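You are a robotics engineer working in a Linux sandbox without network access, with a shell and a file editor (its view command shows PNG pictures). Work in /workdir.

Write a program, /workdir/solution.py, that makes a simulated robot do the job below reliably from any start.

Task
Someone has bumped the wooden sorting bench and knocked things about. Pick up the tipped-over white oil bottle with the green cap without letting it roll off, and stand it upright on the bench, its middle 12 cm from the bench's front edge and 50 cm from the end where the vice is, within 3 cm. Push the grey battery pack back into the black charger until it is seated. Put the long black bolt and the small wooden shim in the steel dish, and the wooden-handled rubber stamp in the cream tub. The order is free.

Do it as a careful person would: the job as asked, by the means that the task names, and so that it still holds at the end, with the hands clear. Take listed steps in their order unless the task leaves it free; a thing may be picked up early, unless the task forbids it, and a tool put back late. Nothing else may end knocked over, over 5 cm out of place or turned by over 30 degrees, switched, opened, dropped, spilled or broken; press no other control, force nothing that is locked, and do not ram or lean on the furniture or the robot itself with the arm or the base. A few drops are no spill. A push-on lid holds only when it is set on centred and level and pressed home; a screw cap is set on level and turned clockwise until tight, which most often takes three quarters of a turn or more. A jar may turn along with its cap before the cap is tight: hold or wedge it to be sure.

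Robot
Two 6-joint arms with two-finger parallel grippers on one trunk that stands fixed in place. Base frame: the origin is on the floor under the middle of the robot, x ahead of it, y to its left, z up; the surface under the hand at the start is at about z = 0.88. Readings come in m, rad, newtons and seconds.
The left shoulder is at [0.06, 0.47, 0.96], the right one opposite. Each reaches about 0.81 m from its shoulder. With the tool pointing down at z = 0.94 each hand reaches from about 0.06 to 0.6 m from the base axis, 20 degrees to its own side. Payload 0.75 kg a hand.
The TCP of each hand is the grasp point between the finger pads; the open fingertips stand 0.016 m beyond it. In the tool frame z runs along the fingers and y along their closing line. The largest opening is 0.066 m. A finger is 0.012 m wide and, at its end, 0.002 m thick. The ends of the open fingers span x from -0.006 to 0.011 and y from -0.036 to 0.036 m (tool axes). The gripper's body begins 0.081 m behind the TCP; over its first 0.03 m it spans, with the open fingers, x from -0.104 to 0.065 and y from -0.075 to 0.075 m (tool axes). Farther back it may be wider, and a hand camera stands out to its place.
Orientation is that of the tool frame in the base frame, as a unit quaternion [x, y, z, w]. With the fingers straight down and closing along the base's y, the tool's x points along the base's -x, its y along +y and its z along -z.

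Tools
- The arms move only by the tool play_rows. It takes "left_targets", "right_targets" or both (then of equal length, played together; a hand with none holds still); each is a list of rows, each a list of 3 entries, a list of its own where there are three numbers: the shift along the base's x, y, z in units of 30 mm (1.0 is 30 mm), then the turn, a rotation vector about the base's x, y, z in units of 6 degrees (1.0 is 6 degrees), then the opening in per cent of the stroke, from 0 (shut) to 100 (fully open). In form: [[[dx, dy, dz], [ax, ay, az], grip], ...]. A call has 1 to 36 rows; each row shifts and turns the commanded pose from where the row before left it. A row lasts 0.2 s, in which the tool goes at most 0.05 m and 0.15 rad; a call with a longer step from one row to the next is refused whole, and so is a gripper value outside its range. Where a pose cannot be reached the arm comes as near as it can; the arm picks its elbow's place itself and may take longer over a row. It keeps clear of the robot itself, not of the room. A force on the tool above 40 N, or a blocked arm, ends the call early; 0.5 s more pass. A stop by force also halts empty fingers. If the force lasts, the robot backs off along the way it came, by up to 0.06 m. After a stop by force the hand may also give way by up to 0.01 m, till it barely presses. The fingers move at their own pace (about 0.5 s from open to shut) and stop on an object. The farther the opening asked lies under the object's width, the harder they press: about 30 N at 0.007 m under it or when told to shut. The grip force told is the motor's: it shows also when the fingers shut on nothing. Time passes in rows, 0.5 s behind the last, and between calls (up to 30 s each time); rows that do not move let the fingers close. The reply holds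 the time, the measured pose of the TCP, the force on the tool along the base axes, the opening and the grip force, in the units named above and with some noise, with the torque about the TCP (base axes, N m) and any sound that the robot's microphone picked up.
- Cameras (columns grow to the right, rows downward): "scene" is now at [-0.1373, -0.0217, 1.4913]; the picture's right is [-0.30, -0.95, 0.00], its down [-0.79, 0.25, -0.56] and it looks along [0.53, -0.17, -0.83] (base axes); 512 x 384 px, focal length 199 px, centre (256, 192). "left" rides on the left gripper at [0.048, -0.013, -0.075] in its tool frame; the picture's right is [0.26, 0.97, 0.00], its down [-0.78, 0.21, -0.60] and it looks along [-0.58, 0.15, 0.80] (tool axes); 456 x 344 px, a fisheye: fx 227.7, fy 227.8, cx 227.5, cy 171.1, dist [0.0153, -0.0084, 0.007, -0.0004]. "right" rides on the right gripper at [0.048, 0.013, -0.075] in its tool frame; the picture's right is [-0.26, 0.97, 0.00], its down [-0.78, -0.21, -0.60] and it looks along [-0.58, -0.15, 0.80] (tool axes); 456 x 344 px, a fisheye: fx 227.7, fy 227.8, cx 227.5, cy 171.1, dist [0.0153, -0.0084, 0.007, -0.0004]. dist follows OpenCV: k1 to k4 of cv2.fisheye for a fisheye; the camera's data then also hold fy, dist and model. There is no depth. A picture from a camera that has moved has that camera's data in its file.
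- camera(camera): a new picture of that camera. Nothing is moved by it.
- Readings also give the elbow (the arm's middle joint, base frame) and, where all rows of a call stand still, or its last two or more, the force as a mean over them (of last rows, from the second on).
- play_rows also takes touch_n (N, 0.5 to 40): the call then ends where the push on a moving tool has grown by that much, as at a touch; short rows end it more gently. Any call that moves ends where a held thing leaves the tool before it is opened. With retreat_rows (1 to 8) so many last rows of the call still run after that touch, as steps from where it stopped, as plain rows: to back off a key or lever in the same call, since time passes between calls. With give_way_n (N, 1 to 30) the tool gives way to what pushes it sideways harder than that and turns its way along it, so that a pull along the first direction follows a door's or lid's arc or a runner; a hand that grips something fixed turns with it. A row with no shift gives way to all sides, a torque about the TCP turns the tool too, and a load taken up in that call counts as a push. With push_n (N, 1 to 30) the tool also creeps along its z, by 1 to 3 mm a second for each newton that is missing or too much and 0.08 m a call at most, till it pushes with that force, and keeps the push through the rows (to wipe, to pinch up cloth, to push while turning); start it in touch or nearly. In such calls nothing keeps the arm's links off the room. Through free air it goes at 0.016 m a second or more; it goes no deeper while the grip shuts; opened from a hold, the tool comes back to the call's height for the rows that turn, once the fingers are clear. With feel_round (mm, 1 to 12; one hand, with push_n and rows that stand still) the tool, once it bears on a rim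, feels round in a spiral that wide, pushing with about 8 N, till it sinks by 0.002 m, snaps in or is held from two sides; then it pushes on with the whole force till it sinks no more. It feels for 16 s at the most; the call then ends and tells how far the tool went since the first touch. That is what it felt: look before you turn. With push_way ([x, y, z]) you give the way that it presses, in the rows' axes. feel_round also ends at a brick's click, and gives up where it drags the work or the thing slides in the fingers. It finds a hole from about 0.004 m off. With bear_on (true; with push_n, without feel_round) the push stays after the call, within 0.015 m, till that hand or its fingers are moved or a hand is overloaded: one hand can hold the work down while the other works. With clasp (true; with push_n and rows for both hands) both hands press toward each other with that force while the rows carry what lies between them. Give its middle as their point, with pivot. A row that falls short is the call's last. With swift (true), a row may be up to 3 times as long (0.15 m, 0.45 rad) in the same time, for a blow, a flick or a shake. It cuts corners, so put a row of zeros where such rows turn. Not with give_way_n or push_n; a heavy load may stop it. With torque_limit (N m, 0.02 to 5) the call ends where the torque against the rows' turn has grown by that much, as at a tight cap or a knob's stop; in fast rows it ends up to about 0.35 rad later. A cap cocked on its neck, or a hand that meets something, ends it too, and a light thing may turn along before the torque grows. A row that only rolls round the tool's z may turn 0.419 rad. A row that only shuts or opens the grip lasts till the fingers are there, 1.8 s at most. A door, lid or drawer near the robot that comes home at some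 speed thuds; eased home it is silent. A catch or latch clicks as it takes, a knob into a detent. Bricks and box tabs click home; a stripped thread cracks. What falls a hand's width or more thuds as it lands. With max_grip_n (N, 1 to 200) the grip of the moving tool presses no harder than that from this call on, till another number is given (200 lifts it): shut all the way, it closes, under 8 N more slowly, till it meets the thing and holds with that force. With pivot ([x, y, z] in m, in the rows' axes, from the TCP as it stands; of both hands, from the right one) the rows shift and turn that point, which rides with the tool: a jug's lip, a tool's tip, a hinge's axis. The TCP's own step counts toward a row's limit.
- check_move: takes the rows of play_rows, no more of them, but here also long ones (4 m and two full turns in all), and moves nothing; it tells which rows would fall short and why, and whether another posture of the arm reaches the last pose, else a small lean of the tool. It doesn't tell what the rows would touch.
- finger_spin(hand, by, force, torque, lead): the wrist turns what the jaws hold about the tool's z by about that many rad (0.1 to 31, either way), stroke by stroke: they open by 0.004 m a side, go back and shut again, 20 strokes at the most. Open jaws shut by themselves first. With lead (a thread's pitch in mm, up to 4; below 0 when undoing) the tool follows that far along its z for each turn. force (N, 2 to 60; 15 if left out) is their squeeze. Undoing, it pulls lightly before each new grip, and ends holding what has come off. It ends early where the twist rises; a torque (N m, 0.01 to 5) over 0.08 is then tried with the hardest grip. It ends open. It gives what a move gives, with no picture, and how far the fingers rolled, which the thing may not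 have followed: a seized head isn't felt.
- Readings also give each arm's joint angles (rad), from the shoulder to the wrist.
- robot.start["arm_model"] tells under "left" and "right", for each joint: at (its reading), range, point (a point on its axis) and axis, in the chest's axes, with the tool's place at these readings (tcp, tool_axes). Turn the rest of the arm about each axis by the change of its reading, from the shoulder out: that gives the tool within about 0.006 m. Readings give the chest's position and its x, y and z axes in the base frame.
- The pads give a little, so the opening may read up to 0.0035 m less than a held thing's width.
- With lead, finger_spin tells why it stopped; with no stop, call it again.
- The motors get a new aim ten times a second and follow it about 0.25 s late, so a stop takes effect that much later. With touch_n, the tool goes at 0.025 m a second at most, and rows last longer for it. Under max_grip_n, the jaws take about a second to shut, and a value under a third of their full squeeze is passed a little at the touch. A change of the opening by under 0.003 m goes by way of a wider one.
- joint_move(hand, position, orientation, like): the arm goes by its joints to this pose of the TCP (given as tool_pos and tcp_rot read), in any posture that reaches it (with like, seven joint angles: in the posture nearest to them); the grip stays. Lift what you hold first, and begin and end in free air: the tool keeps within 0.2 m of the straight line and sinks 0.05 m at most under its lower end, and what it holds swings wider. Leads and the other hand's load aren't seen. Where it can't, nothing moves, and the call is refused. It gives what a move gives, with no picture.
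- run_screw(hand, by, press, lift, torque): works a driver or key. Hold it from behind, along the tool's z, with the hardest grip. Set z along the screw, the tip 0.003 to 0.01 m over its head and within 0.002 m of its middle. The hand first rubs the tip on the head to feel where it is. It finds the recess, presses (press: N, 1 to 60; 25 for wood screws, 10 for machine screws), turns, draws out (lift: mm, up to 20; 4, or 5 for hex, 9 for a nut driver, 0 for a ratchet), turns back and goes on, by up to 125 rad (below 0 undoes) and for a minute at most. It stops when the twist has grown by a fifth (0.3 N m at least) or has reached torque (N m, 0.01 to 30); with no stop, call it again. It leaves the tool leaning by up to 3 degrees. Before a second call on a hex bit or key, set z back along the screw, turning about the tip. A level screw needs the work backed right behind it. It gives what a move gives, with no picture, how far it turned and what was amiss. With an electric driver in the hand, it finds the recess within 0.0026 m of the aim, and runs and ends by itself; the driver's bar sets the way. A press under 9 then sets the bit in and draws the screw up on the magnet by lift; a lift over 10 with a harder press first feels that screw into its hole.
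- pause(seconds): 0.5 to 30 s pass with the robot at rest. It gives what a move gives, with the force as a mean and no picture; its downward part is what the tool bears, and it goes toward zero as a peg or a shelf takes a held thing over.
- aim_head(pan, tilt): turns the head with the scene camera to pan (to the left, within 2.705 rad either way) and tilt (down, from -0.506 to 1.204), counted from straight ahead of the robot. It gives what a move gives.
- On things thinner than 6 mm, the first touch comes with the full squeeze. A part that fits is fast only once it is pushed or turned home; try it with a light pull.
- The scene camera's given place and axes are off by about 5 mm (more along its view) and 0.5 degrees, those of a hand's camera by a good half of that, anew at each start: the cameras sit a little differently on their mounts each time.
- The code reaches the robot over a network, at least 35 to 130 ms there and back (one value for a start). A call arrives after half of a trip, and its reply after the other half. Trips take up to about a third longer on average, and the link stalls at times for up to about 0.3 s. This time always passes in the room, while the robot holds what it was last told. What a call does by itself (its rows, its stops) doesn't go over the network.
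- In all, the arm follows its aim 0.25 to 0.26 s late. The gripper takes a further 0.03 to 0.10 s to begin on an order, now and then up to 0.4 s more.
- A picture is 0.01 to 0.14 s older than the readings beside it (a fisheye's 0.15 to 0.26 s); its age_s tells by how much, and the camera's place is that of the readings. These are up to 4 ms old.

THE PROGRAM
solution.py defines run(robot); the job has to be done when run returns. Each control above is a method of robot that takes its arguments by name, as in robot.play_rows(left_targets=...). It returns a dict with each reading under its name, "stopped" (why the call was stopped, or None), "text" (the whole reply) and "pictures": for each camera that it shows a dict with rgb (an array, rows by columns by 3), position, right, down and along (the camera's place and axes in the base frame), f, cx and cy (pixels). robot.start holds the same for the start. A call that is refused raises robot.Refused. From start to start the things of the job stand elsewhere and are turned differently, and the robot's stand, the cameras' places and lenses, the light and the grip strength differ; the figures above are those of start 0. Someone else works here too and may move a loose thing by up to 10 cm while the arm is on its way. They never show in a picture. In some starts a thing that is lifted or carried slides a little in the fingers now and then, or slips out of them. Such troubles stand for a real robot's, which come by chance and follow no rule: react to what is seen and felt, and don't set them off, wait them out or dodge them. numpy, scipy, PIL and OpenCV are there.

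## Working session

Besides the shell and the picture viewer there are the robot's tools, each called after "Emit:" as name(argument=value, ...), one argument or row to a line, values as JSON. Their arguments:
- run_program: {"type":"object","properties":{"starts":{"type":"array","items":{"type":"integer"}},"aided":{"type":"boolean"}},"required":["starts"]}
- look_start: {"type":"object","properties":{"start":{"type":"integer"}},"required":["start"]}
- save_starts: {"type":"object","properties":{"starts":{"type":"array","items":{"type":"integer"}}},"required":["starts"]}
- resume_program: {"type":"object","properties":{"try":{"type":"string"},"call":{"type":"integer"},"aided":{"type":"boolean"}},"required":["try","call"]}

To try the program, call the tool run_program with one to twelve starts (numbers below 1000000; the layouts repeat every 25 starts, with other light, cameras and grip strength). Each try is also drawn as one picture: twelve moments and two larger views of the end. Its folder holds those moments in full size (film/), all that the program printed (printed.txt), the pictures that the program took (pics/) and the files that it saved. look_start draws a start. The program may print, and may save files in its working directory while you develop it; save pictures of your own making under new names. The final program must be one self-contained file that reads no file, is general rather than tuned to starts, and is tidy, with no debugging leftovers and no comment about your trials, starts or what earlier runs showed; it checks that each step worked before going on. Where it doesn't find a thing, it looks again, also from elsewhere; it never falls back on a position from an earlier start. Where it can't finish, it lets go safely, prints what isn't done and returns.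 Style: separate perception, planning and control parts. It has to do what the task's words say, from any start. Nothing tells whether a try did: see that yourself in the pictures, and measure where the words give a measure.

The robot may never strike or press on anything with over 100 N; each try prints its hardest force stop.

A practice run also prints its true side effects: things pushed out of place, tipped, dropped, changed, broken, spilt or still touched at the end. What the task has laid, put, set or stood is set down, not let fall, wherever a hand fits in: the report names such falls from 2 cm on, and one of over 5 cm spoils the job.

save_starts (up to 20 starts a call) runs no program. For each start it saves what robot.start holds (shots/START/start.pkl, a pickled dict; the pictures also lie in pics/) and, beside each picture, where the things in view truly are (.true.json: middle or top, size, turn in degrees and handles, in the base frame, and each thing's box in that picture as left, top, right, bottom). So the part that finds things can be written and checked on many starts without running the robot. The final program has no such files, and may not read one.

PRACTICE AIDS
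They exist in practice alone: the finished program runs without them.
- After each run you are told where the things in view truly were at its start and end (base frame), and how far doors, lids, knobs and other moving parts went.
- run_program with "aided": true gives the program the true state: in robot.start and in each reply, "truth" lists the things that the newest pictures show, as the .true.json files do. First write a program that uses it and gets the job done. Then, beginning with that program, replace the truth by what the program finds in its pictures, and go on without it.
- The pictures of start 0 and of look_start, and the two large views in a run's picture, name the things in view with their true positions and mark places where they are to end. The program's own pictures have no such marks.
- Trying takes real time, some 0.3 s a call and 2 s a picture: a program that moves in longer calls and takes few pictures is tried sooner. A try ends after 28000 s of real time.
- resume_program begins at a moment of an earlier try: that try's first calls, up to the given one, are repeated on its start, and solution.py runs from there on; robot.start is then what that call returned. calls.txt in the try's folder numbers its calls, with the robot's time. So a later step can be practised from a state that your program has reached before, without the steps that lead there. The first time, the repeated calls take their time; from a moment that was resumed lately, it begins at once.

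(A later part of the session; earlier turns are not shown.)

```bash
cd /workdir; cat src/p2b_things.py src/p3a_calibration.py
```

```text
MODELS = {
    'bottle': Model(Solid((0, 0), [(19, 0, WHITE), (22.8, 2.5, WHITE), (22.8, 65.3, GREEN), (22.8, 75.1, WHITE),
                                   (22.8, 80.2, WHITE), (18, 88.7, WHITE), (8.7, 103.7, WHITE), (8.7, 107.8, GREEN),
                                   (11.7, 110.4, GREEN), (11.7, 126.1, GREEN)]),
                    rests=[(X, 0), (X, 90)], symmetry=0),
    'stamp': Model(Solid((28, 11.2), [(2.5, 0, ORANGE), (2.5, 16, ORANGE), (1, 17.5, ORANGE)]),
                   Solid((0, 0), [(8.6, 17, ORANGE), (7.6, 27, ORANGE), (7.5, 37, ORANGE), (12.4, 49, ORANGE),
                                  (15.6, 58, ORANGE), (15.4, 65, ORANGE), (11.2, 72, ORANGE), (5, 75.8, ORANGE)]),
                   rests=[(X, 0), (X, 88), (Y, 108)], symmetry=2),
    'shim': Model(Solid((58.4, 5.4), [(0.5, 0, OLIVE), (0.5, 19.6, OLIVE)]), rests=[(X, 0), (X, 90)], symmetry=2),
    'bolt': Model(Solid((0, 0), [(6, 0, BLACK), (6, 4.4, BLACK), (2.7, 4.4, BLACK), (2.7, 59.4, BLACK)]),
                  rests=[(X, 93.4)], symmetry=0),
    'battery': Model(Solid((10.9, 9.5), [(2.8, 0, BLACK), (2.8, 24, BLACK)]),
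                     Solid((6.9, 4.3), [(11.8, 23.8, BLACK), (15.9, 29.4, BLACK), (17.9, 38.6, GREY), (18.6, 45, GREY),
                                        (17.6, 50.1, GREY), (14, 52.2, PLATE)]),
                     rests=[(X, 0), (X, 180), (X, 90), (Y, 90)], symmetry=2),
    'charger': Model(Solid((32.8, 56), [(5.5, 0, SLATE), (6.5, 42.5, SLATE), (2.3, 47.2, SLATE)]),
                     marks=[patch((28.2, 12.1), (0, -40.3), 47.2, SLATE, BLUE),
                            patch((16, 14.1), (0, 20), 47.2, SLATE, BLACK)],
                     rests=[(X, 0), (Y, 91), (Y, -91)], wobble=0.08),
    'tub': Model(Solid((22.4, 27.4), [(15.7, 0, CREAM), (18.8, 5.9, CREAM), (18.8, 58.5, CREAM), (17.3, 58.5, CREAM),
                                      (15, 4, CREAM)]), symmetry=2),
    'dish': Model(Solid((0, 0), [(60, 0, OTHER), (66, 8, OTHER), (72.5, 38, OTHER), (74.5, 40.5, STEEL),
                                 (70.5, 40.5, STEEL), (66, 20, STEEL), (61, 14, STEEL)]), symmetry=0),
}

# The battery's foot in the charger's frame when it is seated, and how deep the socket is.
SEAT, SOCKET_DEPTH = np.array([0, 20, 20.2]) * MM, 27 * MM
# The things that hold others, and how high their floors are.
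FLOORS = {'dish': 14 * MM, 'tub': 4 * MM, 'charger': SEAT[Z]}
MODELS['loaded charger'] = Model(*MODELS['charger'].solids, *[solid.moved(SEAT) for solid in MODELS['battery'].solids],
                                 marks=MODELS['charger'].marks[:1], rests=[(X, 0), (Y, 91), (Y, -91)], wobble=0.08)

# What is built on the bench, in mm in the bench frame: x inward from the front edge, y along it from the vice's end.
FITTINGS = [Shape(block(*bounds)) for bounds in [
    ((-10, 138), (-210, -50), (0, 25)),  # foot of the vice
    ((-90, 108), (-200, -60), (-40, 125)),  # vice
    ((460, 620), (-415, 0), (0, 320)),  # drawer cabinet
    ((515, 620), (-1500, -490), (0, 110)),  # cable trunking
    ((480, 520), (-625, -575), (15, 90)),  # the charger's plug
    ((208, 432), (-940, -760), (0, 20)),  # scale
    ((20, 175), (-1090, -965), (0, 20)),  # ink pad
    ((60, 620), (-1500, -1085), (0, 200)),  # motor test rig
    ((610, 680), (-1500, 400), (0, 700)),  # wall
]]


class World:
    """The bench, the poses of the things on it, and the last known middles of those that have gone missing."""

    def __init__(self, bench):
        self.bench = bench
        self.poses, self.lost = {}, {}

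    def bodies(self, without=()):
        return [(shape, self.bench) for shape in FITTINGS] + \
               [(MODELS[name], place) for name, place in self.poses.items() if name not in without]

    def changed(self, name, place):
        """A copy in which a thing lies elsewhere, or is gone if place is None."""
        world = World(self.bench)
        world.poses = {other: known for other, known in {**self.poses, name: place}.items() if known is not None}
        return world

    def middle(self, name):
        return apply(self.poses[name], MODELS[name].middle)

    def holder(self, name, place):
        """The holder within whose outline the middle or the foot of a thing lies at this place, or None."""
        for holder in FLOORS:
            if holder in self.poses and name not in FLOORS:
                points = apply(inverse(self.poses[holder]) @ place, [MODELS[name].middle, np.zeros(3)])
                walls = MODELS[holder].walls
                if (points @ walls[:, :3].T + walls[:, 3]).max(1).min() < -2 * MM:
                    return holder
        return None

    def distance(self, points, without=(), within=0.035):
        """From each point to the nearest body; FAR where that is not within the given range."""
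        flat = np.ascontiguousarray(points.reshape(-1, 3).T, np.float32)
        nearest = np.full(flat.shape[1], FAR, np.float32)
        for shape, place in self.bodies(without):
            middle, half = apply(place, shape.middle), np.abs(place[:3, :3]) @ shape.half + within
            near = np.flatnonzero(flat[Z] < middle[Z] + half[Z])
            for axis in (Y, X):
                near = near[np.abs(flat[axis, near] - middle[axis]) < half[axis]]
            if len(near):
                nearest[near] = np.minimum(nearest[near], shape.distance(apply(inverse(place), flat[:, near].T)))
        return nearest.reshape(points.shape[:-1])

    def clearance(self, poses, points, without=()):
        """The least free space round a thing's points in each of many poses."""
        flat, points = poses.reshape(-1, 4, 4), thinned(points, 8 * MM)
        parts = [self.distance(apply(part, points), without).min(-1) for part in np.array_split(flat, len(flat) // 300 + 1)]
        return np.concatenate(parts).reshape(poses.shape[:-2])

    def room(self, kin, q, gap, load=None, floor=0.0, stride=1):
        """The least free space round the arm in each posture.

        load is a carried thing's points in the tool frame. The bench counts as lying floor higher than it does
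        for the fingers and the load, and at its true height for the rest. A stride makes the test rough and quick.
        """
        q = np.atleast_2d(q)
        if len(q) > 200:
            return np.concatenate([self.room(kin, part, gap, load, floor, stride)
                                   for part in np.array_split(q, len(q) // 200 + 1)])
        points, extra = Gripper.points(kin, gap)
        if load is not None:
            points, extra = np.vstack([points, load]), np.r_[extra, np.zeros(len(load))]
        points, extra = apply(kin.tool(q), points[::stride]), extra[::stride]
        above = points[..., Z] - BENCH_Z - np.where(extra > 0, max(floor, 0), floor)
        hand = (np.minimum(self.distance(points), above) - extra).min(1)
        centres, radii = kin.spine(q)
        return np.minimum(hand, (self.distance(centres, within=FAR) - radii).min(1))
# ======================================================================================
# Perception: pictures, calibration and the bench
# ======================================================================================

BENCH_Z = 0.88
WOOD_RGB = np.array([190, 160, 132], np.float32)

# Each material's log_colour where the bench shows as WOOD_RGB: lit, shaded, and the spread of brightness, warmth and tint.
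COLOURS = {
    WOOD: ((5.24, 0.157, 0.167), (5.02, 0.171, 0.190), (0.07, 0.013, 0.016)),
    WHITE: ((5.48, 0.010, 0.035), (4.90, 0.095, 0.120), (0.11, 0.024, 0.024)),
    GREEN: ((4.80, -0.45, 0.270), (4.30, -0.40, 0.260), (0.16, 0.075, 0.140)),
    ORANGE: ((4.95, 0.245, 0.350), (4.30, 0.340, 0.460), (0.13, 0.035, 0.045)),
    OLIVE: ((4.85, 0.135, 0.188), (4.00, 0.215, 0.275), (0.09, 0.019, 0.019)),
    BLACK: ((3.90, 0.130, 0.110), (2.90, 0.030, -0.02), (0.28, 0.095, 0.065)),
    GREY: ((5.05, -0.015, -0.05), (4.45, 0.070, 0.055), (0.19, 0.024, 0.021)),
    PLATE: ((5.10, 0.015, -0.05), (4.55, 0.015, -0.055), (0.16, 0.018, 0.020)),
    CREAM: ((5.00, 0.060, 0.110), (4.15, 0.100, 0.150), (0.15, 0.026, 0.022)),
    STEEL: ((5.15, 0.020, 0.045), (4.35, 0.025, 0.050), (0.16, 0.020, 0.022)),
    SLATE: ((4.35, -0.035, -0.115), (3.75, 0.110, 0.040), (0.21, 0.042, 0.028)),
    BLUE: ((5.15, -0.07, -0.250), (4.40, -0.26, -0.690), (0.16, 0.050, 0.075)),
}
# What else a picture may show, and how often: the bench lit and in shadow, grey things, and anything at all.
BACKDROP = [(2.0, COLOURS[WOOD]), (0.25, ((4.95, 0.174, 0.193), (4.55, 0.180, 0.195), (0.11, 0.018, 0.018))),
            (0.2, ((5.2, 0.04, 0.05), (4.5, 0.04, 0.02), (0.3, 0.07, 0.05))),
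            (0.2, ((5.0, 0.05, 0.05), (3.6, 0.05, 0.05), (0.6, 0.25, 0.25)))]


def log_colour(rgb):
    """Per pixel: log brightness, log red over green and log green over blue."""
    c = np.log(rgb.astype(np.float32) + 8)
    return np.stack([c.mean(-1), c[..., 0] - c[..., 1], c[..., 1] - c[..., 2]], -1)


class Palette:
    """A table of how likely each colour is to be each material rather than backdrop, from 0 to 255."""

    LOW, STEP, SIZE = np.array([2.1, -0.8, -0.9]), np.array([0.07, 0.014, 0.014]), (56, 96, 112)

    def __init__(self):
        colours = (np.stack(grid(*map(np.arange, self.SIZE))).T * self.STEP + self.LOW).astype(np.float32)
        backdrop = sum(share * self._density(colours, *colour) for share, colour in BACKDROP)
        self.table = np.zeros((OTHER + 1, len(colours)), np.uint8)
        for material, colour in COLOURS.items():
            self.table[material] = 255 / (1 + backdrop / self._density(colours, *colour))

    @staticmethod
    def _density(colours, lit, shaded, spread):
        axes = np.array([[1, 0, 0], [0, 0.5, -1], [0, 0.5, 1]]) / spread
        off, way = (colours - np.float32(lit)) @ np.float32(axes), np.float32(np.subtract(shaded, lit) @ axes)
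        off -= np.clip(off @ way / (way @ way), 0, 1)[:, None] * way
        return (1 + np.einsum('ij,ij->i', off, off) / 8) ** -5.5 / (np.prod(spread) * (1 + length(way) / 2.5))

    def entries(self, levelled):
        """Each pixel's place in the table."""
        cells = np.round((log_colour(cv2.GaussianBlur(levelled, (0, 0), 0.7)) - self.LOW) / self.STEP).astype(int)
        return np.ravel_multi_index(np.moveaxis(cells, -1, 0), self.SIZE, 'clip').astype(np.float32)


PALETTE = Palette()


def wood_colour(rgb, earlier=()):
    """The bench's colour among the given pixels, or as in the camera's earlier pictures if there is little of it.

    A camera keeps its cast, so the hue is that of the earlier pictures; in the first ones it is the warmest common hue.
    """
    colour, usual = log_colour(rgb), np.median(earlier, 0) if len(earlier) else WOOD_RGB
    bright = colour[colour[:, 0] > 4.2]
    if len(bright) < 1500:
        return usual
    hue = np.quantile(bright[:, 1:], 0.8, axis=0) if len(earlier) < 5 else log_colour(usual)[1:]
    alike = bright[length(bright[:, 1:] - hue) < 0.05]
    if len(alike) < 1200:
        return usual
    return np.median(rgb[length((colour - np.median(alike, 0)) / [0.4, 0.08, 0.08]) < 1.5], 0)


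def wood_mask(levelled):
    """Bare bench in a picture that is levelled to show it as WOOD_RGB."""
    off = log_colour(cv2.GaussianBlur(levelled, (0, 0), 1.0)) - log_colour(WOOD_RGB)
    mask = (length(off[..., 1:]) < 0.10) & (np.abs(off[..., 0]) < 0.5)
    _, labels, stats, _ = cv2.connectedComponentsWithStats((~mask).astype(np.uint8))
    stain = (stats[labels, cv2.CC_STAT_AREA] < 120) & (off[..., 0] > -0.1)
    return (mask | stain).astype(np.uint8)


class View(Camera):
    """A hand camera's picture, with the posture that it was taken in and the colours that the bench had in earlier ones."""

    def __init__(self, picture, kin, q, gap, earlier_woods):
        super().__init__(picture, kin.camera(q))
        self.kin, self.q, self.gap, self.rgb = kin, q, gap, picture['rgb']
        self.clear = clear_pixels(self, kin.lens(), gap)
        self.wood_rgb = wood_colour(self.rgb[self.clear > 0][::4], earlier_woods)
        self.levelled = self.rgb * (WOOD_RGB / self.wood_rgb).astype(np.float32)
        self.wood = cv2.erode(wood_mask(self.levelled) & self.clear, np.ones((5, 5)))
        self.entries = PALETTE.entries(self.levelled)

    @property
    def tool(self):
        return self.pose @ inverse(self.kin.lens())

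    def hide(self, load):
        """Leave out the pixels that show a carried thing, given as points in the tool frame."""
        self.clear = clear_pixels(self, self.kin.lens(), self.gap, load)
        self.wood = self.wood & self.clear

    def colours(self, pixels):
        return sample(self.entries, pixels, cv2.INTER_NEAREST).astype(np.int32)

    def likeness(self, pixels, materials):
        """How much the picture looks like the given materials at the given pixels, from 0 to 1."""
        return PALETTE.table[materials, self.colours(pixels)] / np.float32(255)


class Grain:
    """The wood grain of the bench top, seen from above at 1 mm a cell, and where it is known."""

    CELL, HALF_PATCH, HALF_SPAN = 0.001, 24, 400

    def __init__(self, corner, texture, weight):
        self.corner, self.texture, self.weight = np.array(corner), texture, weight

    @classmethod
    def of(cls, view):
        ahead = view.position[:2] + 0.2 * view.pose[:2, Z]
        corner = np.round(ahead / cls.CELL).astype(int) - cls.HALF_SPAN
        span = 2 * cls.HALF_SPAN
        cells = np.stack(grid(*[np.arange(1.5, span, 4)] * 2), -1).reshape(span // 4, span // 4, 2)
        points = cls.points(cells + corner)
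        pixels = cv2.resize(view.project(points).astype(np.float32), (span, span))
        footprint = length(points - view.position) ** 2 / (view.position[Z] - BENCH_Z) / view.focal[0]
        footprint = cv2.resize(footprint.astype(np.float32), (span, span))
        seen = (cv2.remap(view.wood, pixels, None, cv2.INTER_NEAREST) > 0) & (footprint < 0.0035)
        shade = cv2.remap(np.log(view.rgb[..., 1:].mean(-1, dtype=np.float32) + 5), pixels, None, cv2.INTER_LINEAR)
        mask = seen.astype(np.float32)
        fine, coarse = (cv2.GaussianBlur(shade * mask, (0, 0), s) / (cv2.GaussianBlur(mask, (0, 0), s) + 1e-4)
                        for s in (1.0, 5.0))
        j, i, width, height = cv2.boundingRect(seen.astype(np.uint8))
        window = np.s_[i:i + height, j:j + width]
        weight = mask / np.maximum(footprint / cls.CELL, 1) ** 3
        return cls(corner + [i, j], (np.clip(fine - coarse, -0.06, 0.06) * mask)[window].copy(), weight[window].copy())

    @classmethod
    def merged(cls, grains):
        low = np.min([g.corner for g in grains], 0)
        size = np.max([g.corner + g.texture.shape for g in grains], 0) - low
        texture, weight = np.zeros((2, *size), np.float32)
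        for g in grains:
            (i, j), (h, w) = g.corner - low, g.texture.shape
            texture[i:i + h, j:j + w] += g.texture * g.weight
            weight[i:i + h, j:j + w] += g.weight
        return cls(low, texture / (weight + 1e-6), weight)

    @classmethod
    def points(cls, cells):
        return np.concatenate([cells * cls.CELL, np.full(cells.shape[:-1] + (1,), BENCH_Z)], -1)

    def cut(self, layer, corner, shape):
        """The part of a layer that starts at another corner; zero where it is unknown."""
        shift = np.c_[np.eye(2), (self.corner - corner)[::-1]]
        return cv2.warpAffine(layer, shift, tuple(shape[::-1]), flags=cv2.INTER_NEAREST)

    def overlap(self, other):
        if not self.texture.size or not other.texture.size:
            return np.zeros(self.texture.shape, bool)
        return (self.weight > 0) & (other.cut(other.weight, self.corner, self.weight.shape) > 0)

    def match(self, other, reach):
        """Places of the same patches of grain in this map and in the other, sought within reach cells."""
        none, h = (np.zeros((0, 3)),) * 2, self.HALF_PATCH
        both = self.overlap(other)
        if both.sum() < 8 * h * h:
            return none
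        filled = cv2.blur(both.astype(np.float32), (2 * h, 2 * h))[h:-h:h, h:-h:h] > 0.8
        middles = np.argwhere(filled) * h + h
        theirs = other.cut(other.texture, self.corner - reach, np.add(both.shape, 2 * reach))
        pairs = []
        for i, j in middles[::len(middles) // 60 + 1]:
            score = cv2.matchTemplate(theirs[i - h:i + h + 2 * reach, j - h:j + h + 2 * reach],
                                      self.texture[i - h:i + h, j - h:j + h], cv2.TM_CCOEFF_NORMED)
            _, best, _, (b, a) = cv2.minMaxLoc(score)
            if best > 0.55 and 0 < min(a, b) and max(a, b) < 2 * reach:
                pairs.append([i, j, i + a - reach + peak(score[a - 1:a + 2, b]),
                              j + b - reach + peak(score[a, b - 1:b + 2])])
        if len(pairs) < 5:
            return none
        pairs = np.array(pairs) - 0.5
        _, agree = cv2.estimateAffine2D(pairs[:, :2].copy(), pairs[:, 2:].copy(),
                                        ransacReprojThreshold=3.5 if reach > 12 else 1.5)
        if agree is None or agree.sum() < max(5, 0.4 * len(pairs)):
            return none
        pairs = pairs[agree[:, 0] > 0]
        return self.points(pairs[:, :2] + self.corner), self.points(pairs[:, 2:] + self.corner)


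def peak(three):
    """Where a parabola through three neighbouring values peaks, counted from the middle one."""
    return 0.5 * (three[2] - three[0]) / (2 * three[1] - three[0] - three[2] + 1e-12)


def on_bench(place, rays):
    """Where rays of a camera meet the bench, and how those points move when the camera is nudged."""
    way = rays @ place[:3, :3].T
    arm = way * ((BENCH_Z - place[Z, 3]) / way[:, Z:])
    along = np.eye(3)[:2] - (way[:, :2] / way[:, Z:])[:, :, None] * UP
    return (place[:3, 3] + arm)[:, :2], np.concatenate([along, np.cross(arm[:, None], along)], -1)


class Calibration:
    """Finds both arms' errors, and each picture's true pose, from the grain that pictures share."""

    PLAY = np.array([0.0005] * 3 + [0.002] * 3)
    MATCH_SPREAD = 0.0005

    def __init__(self, kinematics):
        self.kinematics = list(kinematics)
        self.map = None

    def solve(self, views):
        """Adjust everything together; returns the share of each arm's views that are tied to others."""
        for reach in (36, 14, 5):
            grains = [Grain.of(view) for view in views]
            links = self._links(views, grains, reach)
            for tolerance in np.geomspace(max(reach / 2, 2), 2, 8):
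                self._step(views, links, tolerance)
        tied = {i for link in links for i in link[:2]}
        if tied:
            self.map = Grain.merged([Grain.of(views[i]) for i in tied])
        return min(np.mean([i in tied for i, view in enumerate(views) if view.kin is kin]) for kin in self.kinematics)

    @staticmethod
    def _links(views, grains, reach):
        shared = np.zeros((len(views),) * 2)
        for i, j in itertools.combinations(range(len(views)), 2):
            shared[i, j] = shared[j, i] = grains[i].overlap(grains[j]).sum()
        links = []
        for i, j in sorted({(min(i, j), max(i, j)) for i in range(len(views)) for j in np.argsort(-shared[i])[:6]}):
            here, there = grains[i].match(grains[j], reach) if i != j else ((), ())
            if len(here):
                links.append((i, j, views[i].local(here), views[j].local(there)))
        return links

    def _step(self, views, links, tolerance):
        """One robust Gauss-Newton step on the views' poses and the arms' errors."""
        count = 6 * len(views) + 18 * len(self.kinematics)
        normal, gradient = np.zeros((count, count)), np.zeros(count)

        def add(columns, slope, miss):
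            normal[np.ix_(columns, columns)] += slope.T @ slope
            gradient[columns] += slope.T @ miss

        for i, j, rays_i, rays_j in links:
            (a, slope_a), (b, slope_b) = on_bench(views[i].pose, rays_i), on_bench(views[j].pose, rays_j)
            weight = self._weight(a - b, tolerance)
            add(np.r_[6 * i:6 * i + 6, 6 * j:6 * j + 6],
                (np.concatenate([slope_a, -slope_b], -1) * weight[..., None]).reshape(-1, 12), ((a - b) * weight).ravel())
        blocks = [6 * len(views) + 18 * k + np.arange(18) for k in range(len(self.kinematics))]
        for kin, block in zip(self.kinematics, blocks):
            own = [i for i, view in enumerate(views) if view.kin is kin]
            q = np.array([views[i].q for i in own])
            expected = kin.camera(q)
            slopes = np.stack([difference(kin.camera(q, kin.error + 1e-5 * e), expected) for e in np.eye(18)], -1) / 1e-5
            for i, place, slope in zip(own, expected, slopes):
                add(np.r_[6 * i:6 * i + 6, block], np.c_[np.eye(6), -slope] / self.PLAY[:, None],
                    difference(views[i].pose, place) / self.PLAY)
            add(block, np.diag(1 / kin.ERROR_SPREAD), kin.error / kin.ERROR_SPREAD)
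        step = -np.linalg.solve(normal, gradient)
        for i, view in enumerate(views):
            view.pose = nudged(view.pose, step[6 * i:6 * i + 6])
        for kin, block in zip(self.kinematics, blocks):
            kin.error = kin.error + step[block]

    def _weight(self, miss, tolerance):
        return 1 / np.hypot(self.MATCH_SPREAD, length(miss) / tolerance)[:, None]

    def register(self, view):
        """Correct a later picture's pose against the grain of the first ones."""
        expected = view.pose
        here, there = Grain.of(view).match(self.map, 10)
        rays, stiffness = view.local(here), np.diag(1 / (2 * self.PLAY) ** 2)
        for tolerance in (8, 4, 2, 2) if len(here) else ():
            spots, slope = on_bench(view.pose, rays)
            weight = self._weight(spots - there[:, :2], tolerance)
            slope, miss = (slope * weight[..., None]).reshape(-1, 6), ((spots - there[:, :2]) * weight).ravel()
            view.pose = nudged(view.pose, -np.linalg.solve(slope.T @ slope + stiffness, slope.T @ miss
                                                           + stiffness @ difference(view.pose, expected)))
        return len(here)


def rough_bench(picture):
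    """The bench frame from the head camera: at the front corner by the vice, x inward; None if not seen."""
    x, y = np.arange(0.05, 1.1, 0.005), np.arange(-1.0, 1.0, 0.005)
    points = np.stack(np.broadcast_arrays(x[:, None], y, BENCH_Z), -1)
    rgb = sample(picture['rgb'], Camera(picture, given_pose(picture)).project(points))
    wood = cv2.morphologyEx(wood_mask(rgb * (WOOD_RGB / wood_colour(rgb.reshape(-1, 3)))), cv2.MORPH_OPEN, np.ones((3, 3)))
    if not wood.any():
        return None
    _, labels, stats, _ = cv2.connectedComponentsWithStats(wood)
    top = labels == 1 + np.argmax(stats[1:, cv2.CC_STAT_AREA])
    front = np.median(x[top.argmax(0)[top.any(0)]])
    rows = top[(x > front + 0.18) & (x < front + 0.42) & top.any(1)]
    if len(rows) < 10:
        return None
    return pose(p=[front, np.median(y[::-1][rows[:, ::-1].argmax(1)]), BENCH_Z])


def edge_points(views, bench, starts, outward):
    """Where the wood ends along scan lines across an edge (bench frame), as seen from the bench's side of it."""
    steps = np.arange(-0.07, 0.07, 0.001)
    lines = starts[:, None] + steps[:, None] * outward
    found = []
    for view in views:
        pixels = view.project(apply(bench, lines))
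        wood, clear = sample(view.wood, pixels) > 0, sample(view.clear, pixels) > 0
        eye = apply(inverse(bench), view.position)
        for line, on, visible in zip(lines, wood, clear):
            last = len(on) - 1 - on[::-1].argmax()
            if 10 < last < len(on) - 25 and on[last - 10:last].all() and visible[last:last + 25].all():
                spot = line[last]
                if (spot - eye) @ outward > 0.005 and length(spot - eye) < 0.55:
                    found.append(spot + outward * 2.5 * length(spot - eye) / view.focal[0])
    return np.array(found).reshape(-1, 3)


def measure_bench(views, bench):
    """The bench frame from calibrated hand pictures; None where they don't show both edges."""
    along = np.arange(-1.0, -0.24, 0.01)
    front = edge_points(views, bench, along[:, None] * [0, 1, 0], np.array([-1.0, 0, 0]))
    across = np.arange(0.18, 0.44, 0.01)
    end = edge_points(views, bench, across[:, None] * [1, 0, 0], np.array([0, 1.0, 0]))
    if len(front) < 20 or len(end) < 6:
        return None
    slopes, offsets = grid(np.arange(-0.06, 0.061, 0.004), np.arange(-0.07, 0.07, 0.002))
    close = np.abs(front[:, X] - slopes[:, None] * (front[:, Y] + 0.6) - offsets[:, None]) < 0.004
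    front = front[close[close.sum(1).argmax()]]
    slope, offset = np.polyfit(front[:, Y], front[:, X], 1)
    side = np.median(end[:, Y] + slope * end[:, X])
    return bench @ pose(turn(Z, -slope), [offset + slope * side, side - slope * offset, 0])
```

```bash
cd /workdir; cat src/p3b_fit.py src/p3c_track.py
```

```text
# ======================================================================================
# Perception: finding the things
# ======================================================================================


def unhidden(points, eye, bodies):
    """Which points the eye sees past the given (shape, pose) bodies."""
    ways, far, seen = unit(eye - points), length(eye - points), np.ones(len(points), bool)
    for shape, place in bodies:
        middle, radius = apply(place, shape.middle), length(shape.half)
        along = ((middle - points) * ways).sum(-1)
        near = np.flatnonzero(seen & (length(points + np.clip(along, 0, far)[:, None] * ways - middle) < radius))
        if len(near):
            steps = along[near, None] + np.arange(-radius, radius, max(2.5 * MM, radius / 30))
            sight = points[near, None] + steps[..., None] * ways[near, None]
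            between = (steps > 2 * MM) & (steps < far[near, None])
            seen[near] = ~(between & (shape.distance(apply(inverse(place), sight)) < -0.4 * MM)).any(1)
    return seen


def shown(view, points, bodies):
    visible = (sample(view.clear, view.project(points)) > 0) & (points[:, Z] > BENCH_Z - 2 * MM)
    visible[visible] = unhidden(points[visible], view.position, bodies)
    return visible


@dataclass
class Outline:
    """Pieces of a model's edges in one view: where, which way across them, and the materials before and behind."""
    points: np.ndarray
    across: np.ndarray
    pixels: np.ndarray
    materials: np.ndarray

    @classmethod
    def of(cls, model, place, view, others):
        sight = unit(apply(inverse(place), view.position) - model.edge_points)
        facing = np.einsum('eij,ej->ei', model.edge_normals, sight)
        rim = (facing[:, 0] > 0) != (facing[:, 1] > 0)
        pick = np.flatnonzero(rim | (model.edge_marked & (facing.min(1) > 0.2)))
        rim, sight, facing, materials = rim[pick], sight[pick], facing[pick], model.edge_materials[pick]
        across = np.cross(model.edge_ways[pick], sight)
        outward = np.where(rim[:, None], model.edge_normals[pick].sum(1), np.diff(model.edge_inward[pick], axis=1)[:, 0])
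        across *= np.sign((across * outward).sum(-1))[:, None]
        materials[rim, 0], materials[rim, 1] = materials[rim, facing[rim].argmax(1)], OTHER
        points = apply(place, model.edge_points[pick])
        pixels = length(across) / length(points - view.position) * view.focal[0]
        keep = shown(view, points, [(model, place)] + others) & (pixels > 0.2)
        return cls(points[keep], unit(across[keep]) @ place[:3, :3].T, np.minimum(pixels[keep], 5), materials[keep])

    def measure(self, view, reach):
        """How far across each piece the picture's edge lies, how marked it is (0 to 1), and a pixel's size."""
        pixel = length(self.points - view.position) / view.focal[0]
        half = int(np.clip(reach / pixel.mean(), 2, 24)) + 4
        steps = np.arange(-half, half + 1)
        spots = view.project(self.points[:, None] + (steps * pixel[:, None])[..., None] * self.across[:, None])
        rgb = sample(view.levelled, spots)
        contrast = length(rgb[:, 2:] - rgb[:, :-2])[:, 2:-2]
        sharp = contrast / (contrast + 10 + 0.08 * length(rgb[:, 3:-3]))
        likeness = view.likeness(spots[:, :, None], self.materials[:, None])
        change = likeness[..., 0] - likeness[..., 1]
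        before, behind = change[:, :-6] + change[:, 1:-5], change[:, 5:-1] + change[:, 6:]
        same = (self.materials[:, :1] == self.materials[:, 1:]) | (self.materials[:, :1] == OTHER)
        fitting = np.where(same, 0.4, 0.2 * likeness[:, 1:-5, 0] + 0.8 * np.clip((before - behind) / 2, 0, 1))
        clear = sample(view.clear, spots) > 0
        crest = (contrast[:, 1:-1] >= contrast[:, :-2]) & (contrast[:, 1:-1] > contrast[:, 2:])
        marked = (sharp * (0.05 + fitting) * clear[:, :-6] * clear[:, 6:])[:, 1:-1] * crest
        best = np.argmax(marked * np.exp(-0.5 * (steps[4:-4] / (half - 3)) ** 2), 1)
        rows = np.arange(len(best))
        fine = np.clip(peak(contrast[rows, best + np.arange(3)[:, None]]), -0.5, 0.5)
        return (steps[4:-4][best] + fine) * pixel, marked[rows, best], pixel


def refine(model, place, views, others, stiffness, reaches):
    """Move a model onto its edges in the views. stiffness (6 x 6) ties its middle and axes to the given pose."""
    centred = pose(p=model.middle)
    first = place = place @ centred
    for reach in reaches:
        slopes, misses, spreads, weights = [], [], [], []
        for view in views:
            outline = Outline.of(model, place @ inverse(centred), view, others)
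            if len(outline.points) > 3:
                miss, marked, pixel = outline.measure(view, reach)
                weight = np.minimum(marked / 0.35, 1) ** 2 * outline.pixels
                slopes.append(np.c_[outline.across, np.cross(outline.points - place[:3, 3], outline.across)])
                misses.append(miss), spreads.append(0.5 * pixel + 0.25 * MM)
                weights.append(weight * min(0.1, 25 / outline.pixels.sum()))
        if not slopes:
            break
        slope, miss, spread, weight = map(np.concatenate, (slopes, misses, spreads, weights))
        step, offset = np.zeros(6), difference(place, first)
        for tolerance in np.linspace(reach / 2, reach / 8, 4):
            trust = weight / spread ** 2 / (1 + ((miss - slope @ step) / np.maximum(tolerance, spread)) ** 2) ** 2
            step = np.linalg.solve((slope.T * trust) @ slope + stiffness, (slope.T * trust) @ miss - stiffness @ offset)
        place = nudged(place, step)
    return place @ inverse(centred)


def visible_faces(model, place, view, others, most=250):
    """Points, materials and sizes in pixels of the model's faces that the view shows, and their share of its front."""
    sight = apply(inverse(place), view.position) - model.face_points
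    size = model.face_areas * (model.face_normals * sight).sum(-1) / length(sight) ** 3 * view.focal[0] ** 2
    pick = np.flatnonzero((size > 0) & (model.face_materials != OTHER))
    stride = len(pick) // most + 1
    pick = pick[::stride]
    points = apply(place, model.face_points[pick])
    front = unhidden(points, view.position, [(model, place)])
    keep = front & shown(view, points, others)
    size = size[pick] * stride
    return points[keep], model.face_materials[pick[keep]], size[keep], size[keep].sum() / (size[front].sum() + 1e-9)


def sight_value(model, place, view, others):
    """How much a view tells about a thing at this place: about 1 for the whole of it from 0.2 m."""
    far = length(apply(place, model.middle) - view.position)
    return visible_faces(model, place, view, others, 60)[3] ** 1.5 * min(1.5, (0.2 / far) ** 1.5)


def resemblance(model, place, view):
    """How many pixels have the colours that a thing would give them at this place, less those that have not."""
    points, materials, size, _ = visible_faces(model, place, view, [], 80)
    return (view.likeness(view.project(points), materials) - 0.35) @ size


def agreement(model, place, views, others):
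    """How well the views bear out a thing at this place, by its colours and its edges on every side, from 0 to 1."""
    colours, sides = np.zeros((2, OTHER)), np.zeros((2, 6))
    for view in views:
        points, materials, size, share = visible_faces(model, place, view, others)
        outline = Outline.of(model, place, view, others)
        if share < 0.1 or len(outline.points) < 4:
            continue
        likeness = view.likeness(view.project(points), materials)
        colours += [np.bincount(materials, part, OTHER) for part in (likeness * size, size)]
        miss, marked, pixel = outline.measure(view, 2 * MM)
        support = np.clip(marked / 0.24 - 0.35, 0, 1) * np.exp(-0.5 * (miss / (pixel + 0.7 * MM)) ** 2)
        side = np.argmax(outline.across @ np.c_[place[:3, :3], -place[:3, :3]], 1)
        sides += [np.bincount(side, part, 6) for part in (support * outline.pixels, outline.pixels)]
    if not colours[1].any():
        return 0.0
    colour, edges = (np.exp(np.average(np.log((found + 0.1 * sought + 1e-9) / (1.1 * sought + 1e-9)), weights=sought ** 0.5))
                     for found, sought in (colours, sides))
    return float(np.sqrt(colour) * edges)


class Search:
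    """Proposes poses for things from the colours that the views agree on, in cells above a part of the bench."""

    CELL, LEVELS = 4 * MM, np.array([4, 11, 19, 28, 38, 50, 64, 85, 112]) * MM
    BORDER = 0.09

    def __init__(self, views, bench, low, high):
        self.bench = bench
        self.x, self.y = (np.arange(a - self.BORDER, b + self.BORDER, self.CELL) for a, b in zip(low, high))
        cells = apply(bench, self._cells(self.x, self.y)).astype(np.float32)
        self.colours, self.weights = [], []
        for view in views:
            pixels = view.project(cells)
            self.colours.append(view.colours(pixels))
            self.weights.append(sample(view.clear, pixels) / np.float32(0.02 + ((cells - view.position) ** 2).sum(-1)))
        self.total = sum(self.weights) + 2

    def _cells(self, x, y):
        return np.stack(np.broadcast_arrays(x[:, None], y, self.LEVELS[:, None, None]), -1)

    def _template(self, model, place):
        """Weights for the cells round a thing: positive in it, negative in a shell about it."""
        side = np.arange(-22, 23) * self.CELL
        points = apply(inverse(place), self._cells(side, side))
        distance = model.distance(points)
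        if model.hollow:
            rim = np.abs(points[..., Z] - 2 * model.half[Z] + 4 * MM) < 7 * MM
            distance = np.where(rim, (points @ model.walls[:, :3].T + model.walls[:, 3]).max(-1), FAR)
        inside, shell = distance < 0.7 * MM, (distance > 4 * MM) & (distance < 14 * MM)
        return inside / max(inside.sum(), 1) - 0.8 * shell / shell.sum()

    def seeds(self, model, count, free, height):
        """The likeliest poses of a model that lies at a height over the bench, among those that free accepts."""
        table = PALETTE.table[[m for m in set(model.face_materials) if m != OTHER]].max(0) / np.float32(255)
        volume = sum(table[colours] * weights for colours, weights in zip(self.colours, self.weights)) / self.total
        shape = [cv2.getOptimalDFTSize(n) for n in volume.shape[1:]]
        spectrum = fft.rfft2(np.float32(volume ** 2), shape)
        first = round(self.BORDER / self.CELL)
        found = []
        for rest in model.rests:
            upright = abs(rest[Z, Z]) > 0.99
            span = 2 * np.pi / (model.symmetry or np.inf) if upright else 2 * np.pi
            for yaw in np.arange(0, span + 1e-9, min(np.pi / 9, 0.012 / model.half.max())):
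                place = pose(turn(Z, yaw), height * UP) @ rest
                kernel = fft.rfft2(np.float32(self._template(model, place)), shape)
                score = np.roll(fft.irfft2((spectrum * kernel.conj()).sum(0), shape), 22, (0, 1))
                score = score[first:len(self.x) - first, first:len(self.y) - first]
                for i, j in np.argwhere((score == cv2.dilate(score, np.ones((11, 11)))) & (score > 0.5 * score.max())):
                    found.append((score[i, j], self.bench @ shifted(place, [self.x[first + i], self.y[first + j], 0])))
        seeds = []
        for score, place in sorted(found, key=lambda pair: -pair[0]):
            if all(model.apart(place, seed) > 0.4 * model.half.max() for seed in seeds) and free(place):
                seeds.append(place)
                if len(seeds) == count:
                    break
        return seeds


def best_views(model, place, views, others, count):
    values = np.array([sight_value(model, place, view, others) for view in views])
    return [views[i] for i in np.argsort(-values)[:count] if values[i] > 0.02]


def fitted(model, seeds, views, others, stiffness, accept=None, reaches=(12, 8, 5, 3, 2)):
    """The best of the accepted poses that the seeds lead to, as (agreement, pose)."""
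    results = [(0.0, None)]
    for seed in seeds:
        chosen = best_views(model, seed, views, others, 7)
        place = refine(model, seed, chosen, others, stiffness, np.array(reaches) * MM)
        if accept is None or accept(place):
            results.append((agreement(model, place, chosen, others), place))
    return max(results, key=lambda result: result[0])


def settled(model, place, floor):
    """The poses on a floor into which a slender thing may settle from a place."""
    def heading(T):
        return np.arctan2(*T[[Y, X], np.argmax(model.half)])

    below = [*apply(place, model.middle)[:2], floor]
    return [pose(turn(Z, heading(place) - heading(rest)), below) @ rest for rest in model.rests]


def lookalikes(model, place):
    """Poses that a fit could have mistaken for this one: slid a little, turned round, or lying on another side."""
    middle, low = apply(place, model.middle), apply(place, model.hull)[:, Z].min()
    longest = place[:3, np.argmax(model.half * (np.abs(place[Z, :3]) < 0.7))]
    ways = [longest, -longest] + ([np.cross(UP, longest), np.cross(longest, UP)] if np.ptp(model.half[:2]) < 0.01 else [])
    poses = [shifted(place, 0.018 * way * [1, 1, 0]) for way in ways]
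    for rest in model.rests:
        heading = np.arctan2(*(place[:3, :3] @ rest[:3, :3].T)[[Y, X], X])
        turned = pose(turn(Z, heading + np.arange(4) * np.pi / 2), [*middle[:2], low if low > BENCH_Z + 0.009 else BENCH_Z]) @ rest
        poses += [other for other in turned if np.abs(model.distance(apply(inverse(place) @ other, model.hull))).max() < 0.015]
    distinct = [place]
    for other in poses:
        if all(model.apart(other, known) > 0.01 for known in distinct):
            distinct.append(other)
    return distinct[1:]


def identified(model, seeds, views, others, stiffness, accept=None):
    """As fitted, but also tried against the poses that look like the best one."""
    best = fitted(model, seeds, views, others, stiffness, accept)
    for _ in range(3):
        rival = fitted(model, lookalikes(model, best[1]), views, others, stiffness, accept) if best[0] else best
        if rival[0] < best[0] + 0.005:
            break
        best = rival
    return best
def stiffness_of(*spreads):
    """For refine: how far a thing may be expected to lie from a pose, along x, y and z and about them."""
    return np.diag(1 / np.array(spreads) ** 2)


UNTURNED = stiffness_of(0.02, 0.02, 1e-4, 1e-3, 1e-3, 0.01)
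LOOSE = stiffness_of(0.02, 0.02, 0.008, 0.25, 0.25, 0.4)
STEADY = stiffness_of(0.0005, 0.0004, 0.0005, 0.005, 0.005, 0.005)
SLIDING = stiffness_of(0.003, 0.0004, 0.003, 0.005, 0.005, 0.005)
SWINGING = stiffness_of(0.002, 0.0004, 0.002, 0.005, 0.1, 0.005)


def fit_held(held, view, others):
    """A held thing as a picture shows it if it has clearly slid or swung between the pads; otherwise as it was.

    It is marked as doubtful if the picture fits neither. Of a thin thing too little shows to tell a small slide.
    """
    model, tool = MODELS[held.name], view.tool
    axes, down = np.kron(np.eye(2), tool[:3, :3]), unit(-tool[Z, :3] * [1, 0, 1])

    def moved(slide, swing):
        return tool @ pose(turn(Y, swing), Gripper.PAD + slide) @ shifted(held.place, -Gripper.PAD)

    def pinched(place):
        return model.distance(apply(inverse(place) @ tool, Gripper.BETWEEN)).min() < 0

    def fit(seed, stiffness):
        score, place = fitted(model, [seed], [view], others, axes @ stiffness @ axes.T, pinched, (5, 3, 2, 1.5))
        if place is None:
            return -1.0, 0.0, None
        move = difference(inverse(tool) @ place @ inverse(held.place), np.eye(4))
        doubt = 6 * length(move[:3]) + (0.3 if model.slender else 1.0) * length(move[3:])
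        return score - doubt - 0.03 * (stiffness is not STEADY), score, place

    fits = [fit(tool @ held.place, STEADY)]
    if held.width > 8 * MM or fits[0][1] < Tracker.SURE:
        fits += [fit(moved(slide * down, 0), SLIDING) for slide in (0, 0.005, 0.01, 0.016)]
        fits += [fit(moved(slide * down, swing), SWINGING) for slide in (0, 0.008) for swing in (-0.25, 0, 0.25)]
    best = max(fits, key=lambda found: found[0])
    if best[1] < Tracker.LIKELY:
        seeds = [moved(slide, swing) for slide in disc(0.044, 0.008)[:, [X, Z, Y]] if slide[Z] >= 0
                 for swing in np.arange(-1.5, 1.6, 0.25)]
        seeds = sorted(filter(pinched, seeds), key=lambda seed: -resemblance(model, seed, view))
        fits += [fit(seed, SWINGING) for seed in seeds[:20]]
        best = max((found for found in fits if found[1] > Tracker.SURE), key=lambda found: found[1], default=best)
    _, score, place = best
    if score > Tracker.LIKELY and model.apart(place, tool @ held.place) > 2.5 * MM:
        held = replace(held, place=inverse(tool) @ place)
    return replace(held, doubtful=score < Tracker.LIKELY)


class Tracker:
    """Keeps the world's poses in step with the pictures, and notes what has gone missing.

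    A thing that lies in another one is stowed: it is taken to move with its holder.
    """

    CERTAIN, SURE, LIKELY, DOUBTFUL = 0.55, 0.42, 0.34, 0.25
    WHOLE_BENCH = (0.0, -0.95), (0.48, -0.15)
    SHELVES = (0.0, 0.017, 0.047)  # heights at which a thing may lie: on the bench, the dish or the scale, the charger

    def __init__(self, world):
        self.world = world
        self.stowed, self.last_seen, self.false_alarms = {}, {}, Counter()

    def note(self, name, place):
        world = self.world
        self.forget(name)
        world.poses[name] = self.last_seen[name] = place
        for other, (holder, relative) in self.stowed.items():
            if holder == name:
                world.poses[other] = place @ relative
        holder = world.holder(name, place)
        if holder:
            self.stowed[name] = holder, inverse(world.poses[holder]) @ place

    def forget(self, name):
        for table in (self.world.poses, self.world.lost, self.stowed):
            table.pop(name, None)

    def lose(self, name, middle):
        self.forget(name)
        self.world.lost[name] = middle

    def join(self, whole, base, part):
        """From now on, take two things as one."""
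        place = self.world.poses[base]
        self.forget(base), self.forget(part)
        self.note(whole, place)

    def search(self, views, around=None):
        """Seek the missing things, the large ones first: round a point, or on the whole bench."""
        world = self.world
        low, high = self.WHOLE_BENCH if around is None else apply(inverse(world.bench), around)[:2] + [[-0.15], [0.15]]
        search = Search(views, world.bench, np.maximum(low, [0, -1.1]), np.minimum(high, [0.52, 0]))
        for height in self.SHELVES:
            for name in sorted(world.lost, key=lambda name: -MODELS[name].half.prod()):
                if not height or name in self.last_seen:
                    self._find(name, search, views, height)

    def _find(self, name, search, views, height):
        model, world, former = MODELS[name], self.world, self.last_seen.get(name)

        def possible(place):
            room = world.distance(apply(place, model.points))
            borne = not height or room.min() < 5 * MM or world.holder(name, place)
            return borne and (room < (-MM if height else 3 * MM)).mean() < 0.25

        seeds = search.seeds(model, 8, possible, height) + ([] if former is None else [former])
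        for stiffness in (model.unrest, LOOSE):
            score, place = identified(model, seeds, views, world.bodies(), stiffness, possible)
            if score > self.SURE:
                self.false_alarms[name] += former is not None and model.apart(place, former) < 6 * MM
                return self.note(name, place)

    def confirm(self, name, views):
        """Refit a thing to views from several sides; if they, or the last of them, don't bear it out, it is missing."""
        model, others, known = MODELS[name], self.world.bodies([name]), self.world.poses[name]
        if name in self.stowed:
            floor = BENCH_Z + FLOORS[self.stowed[name][0]]
            starts = [known] + (settled(model, known, floor) if model.slender else [])
            seeds = [shifted(start, step) for start in starts for step in disc(0.012, 0.012)]
            score, place = identified(model, seeds, views, others, LOOSE,
                                      lambda place: apply(place, model.hull)[:, Z].min() > floor - 6 * MM)
        else:
            score, place = identified(model, [known], views, others, model.unrest)
        if score > (self.LIKELY if name in self.stowed else self.SURE) and not self._absent(name, place, views[-1]):
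            self.note(name, place)
        else:
            self.lose(name, self.world.middle(name))

    def watch(self, view, focus=None):
        """Refit the thing in focus to one view, and any other that it shows out of place."""
        for name in [name for name in self.world.poses if name not in self.stowed or name == focus]:
            model, others, known = MODELS[name], self.world.bodies([name]), self.world.poses[name]
            absent = self._absent(name, known, view)
            if name == focus or absent:
                (score, place), (freer_score, freer) = (fitted(model, [known], [view], others, stiffness, reaches=(8, 5, 3, 2, 1.5))
                                                        for stiffness in (UNTURNED, model.unrest))
                if freer_score > max(score + 0.13, self.CERTAIN):
                    self.note(name, freer)
                elif score > self.SURE:
                    self.note(name, place)
                elif absent and (name == focus or max(score, freer_score) < self.DOUBTFUL):
                    self.lose(name, self.world.middle(name))

    def _absent(self, name, place, view):
        """Whether a view that should show a thing well does not; each false alarm makes this slower to say so."""
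        model, others = MODELS[name], self.world.bodies([name])
        steep = unit(view.position - apply(place, model.middle))[Z] > 0.35
        return steep and sight_value(model, place, view, others) > 0.3 and \
            agreement(model, place, [view], others) < self.DOUBTFUL * 0.6 ** self.false_alarms[name]
```

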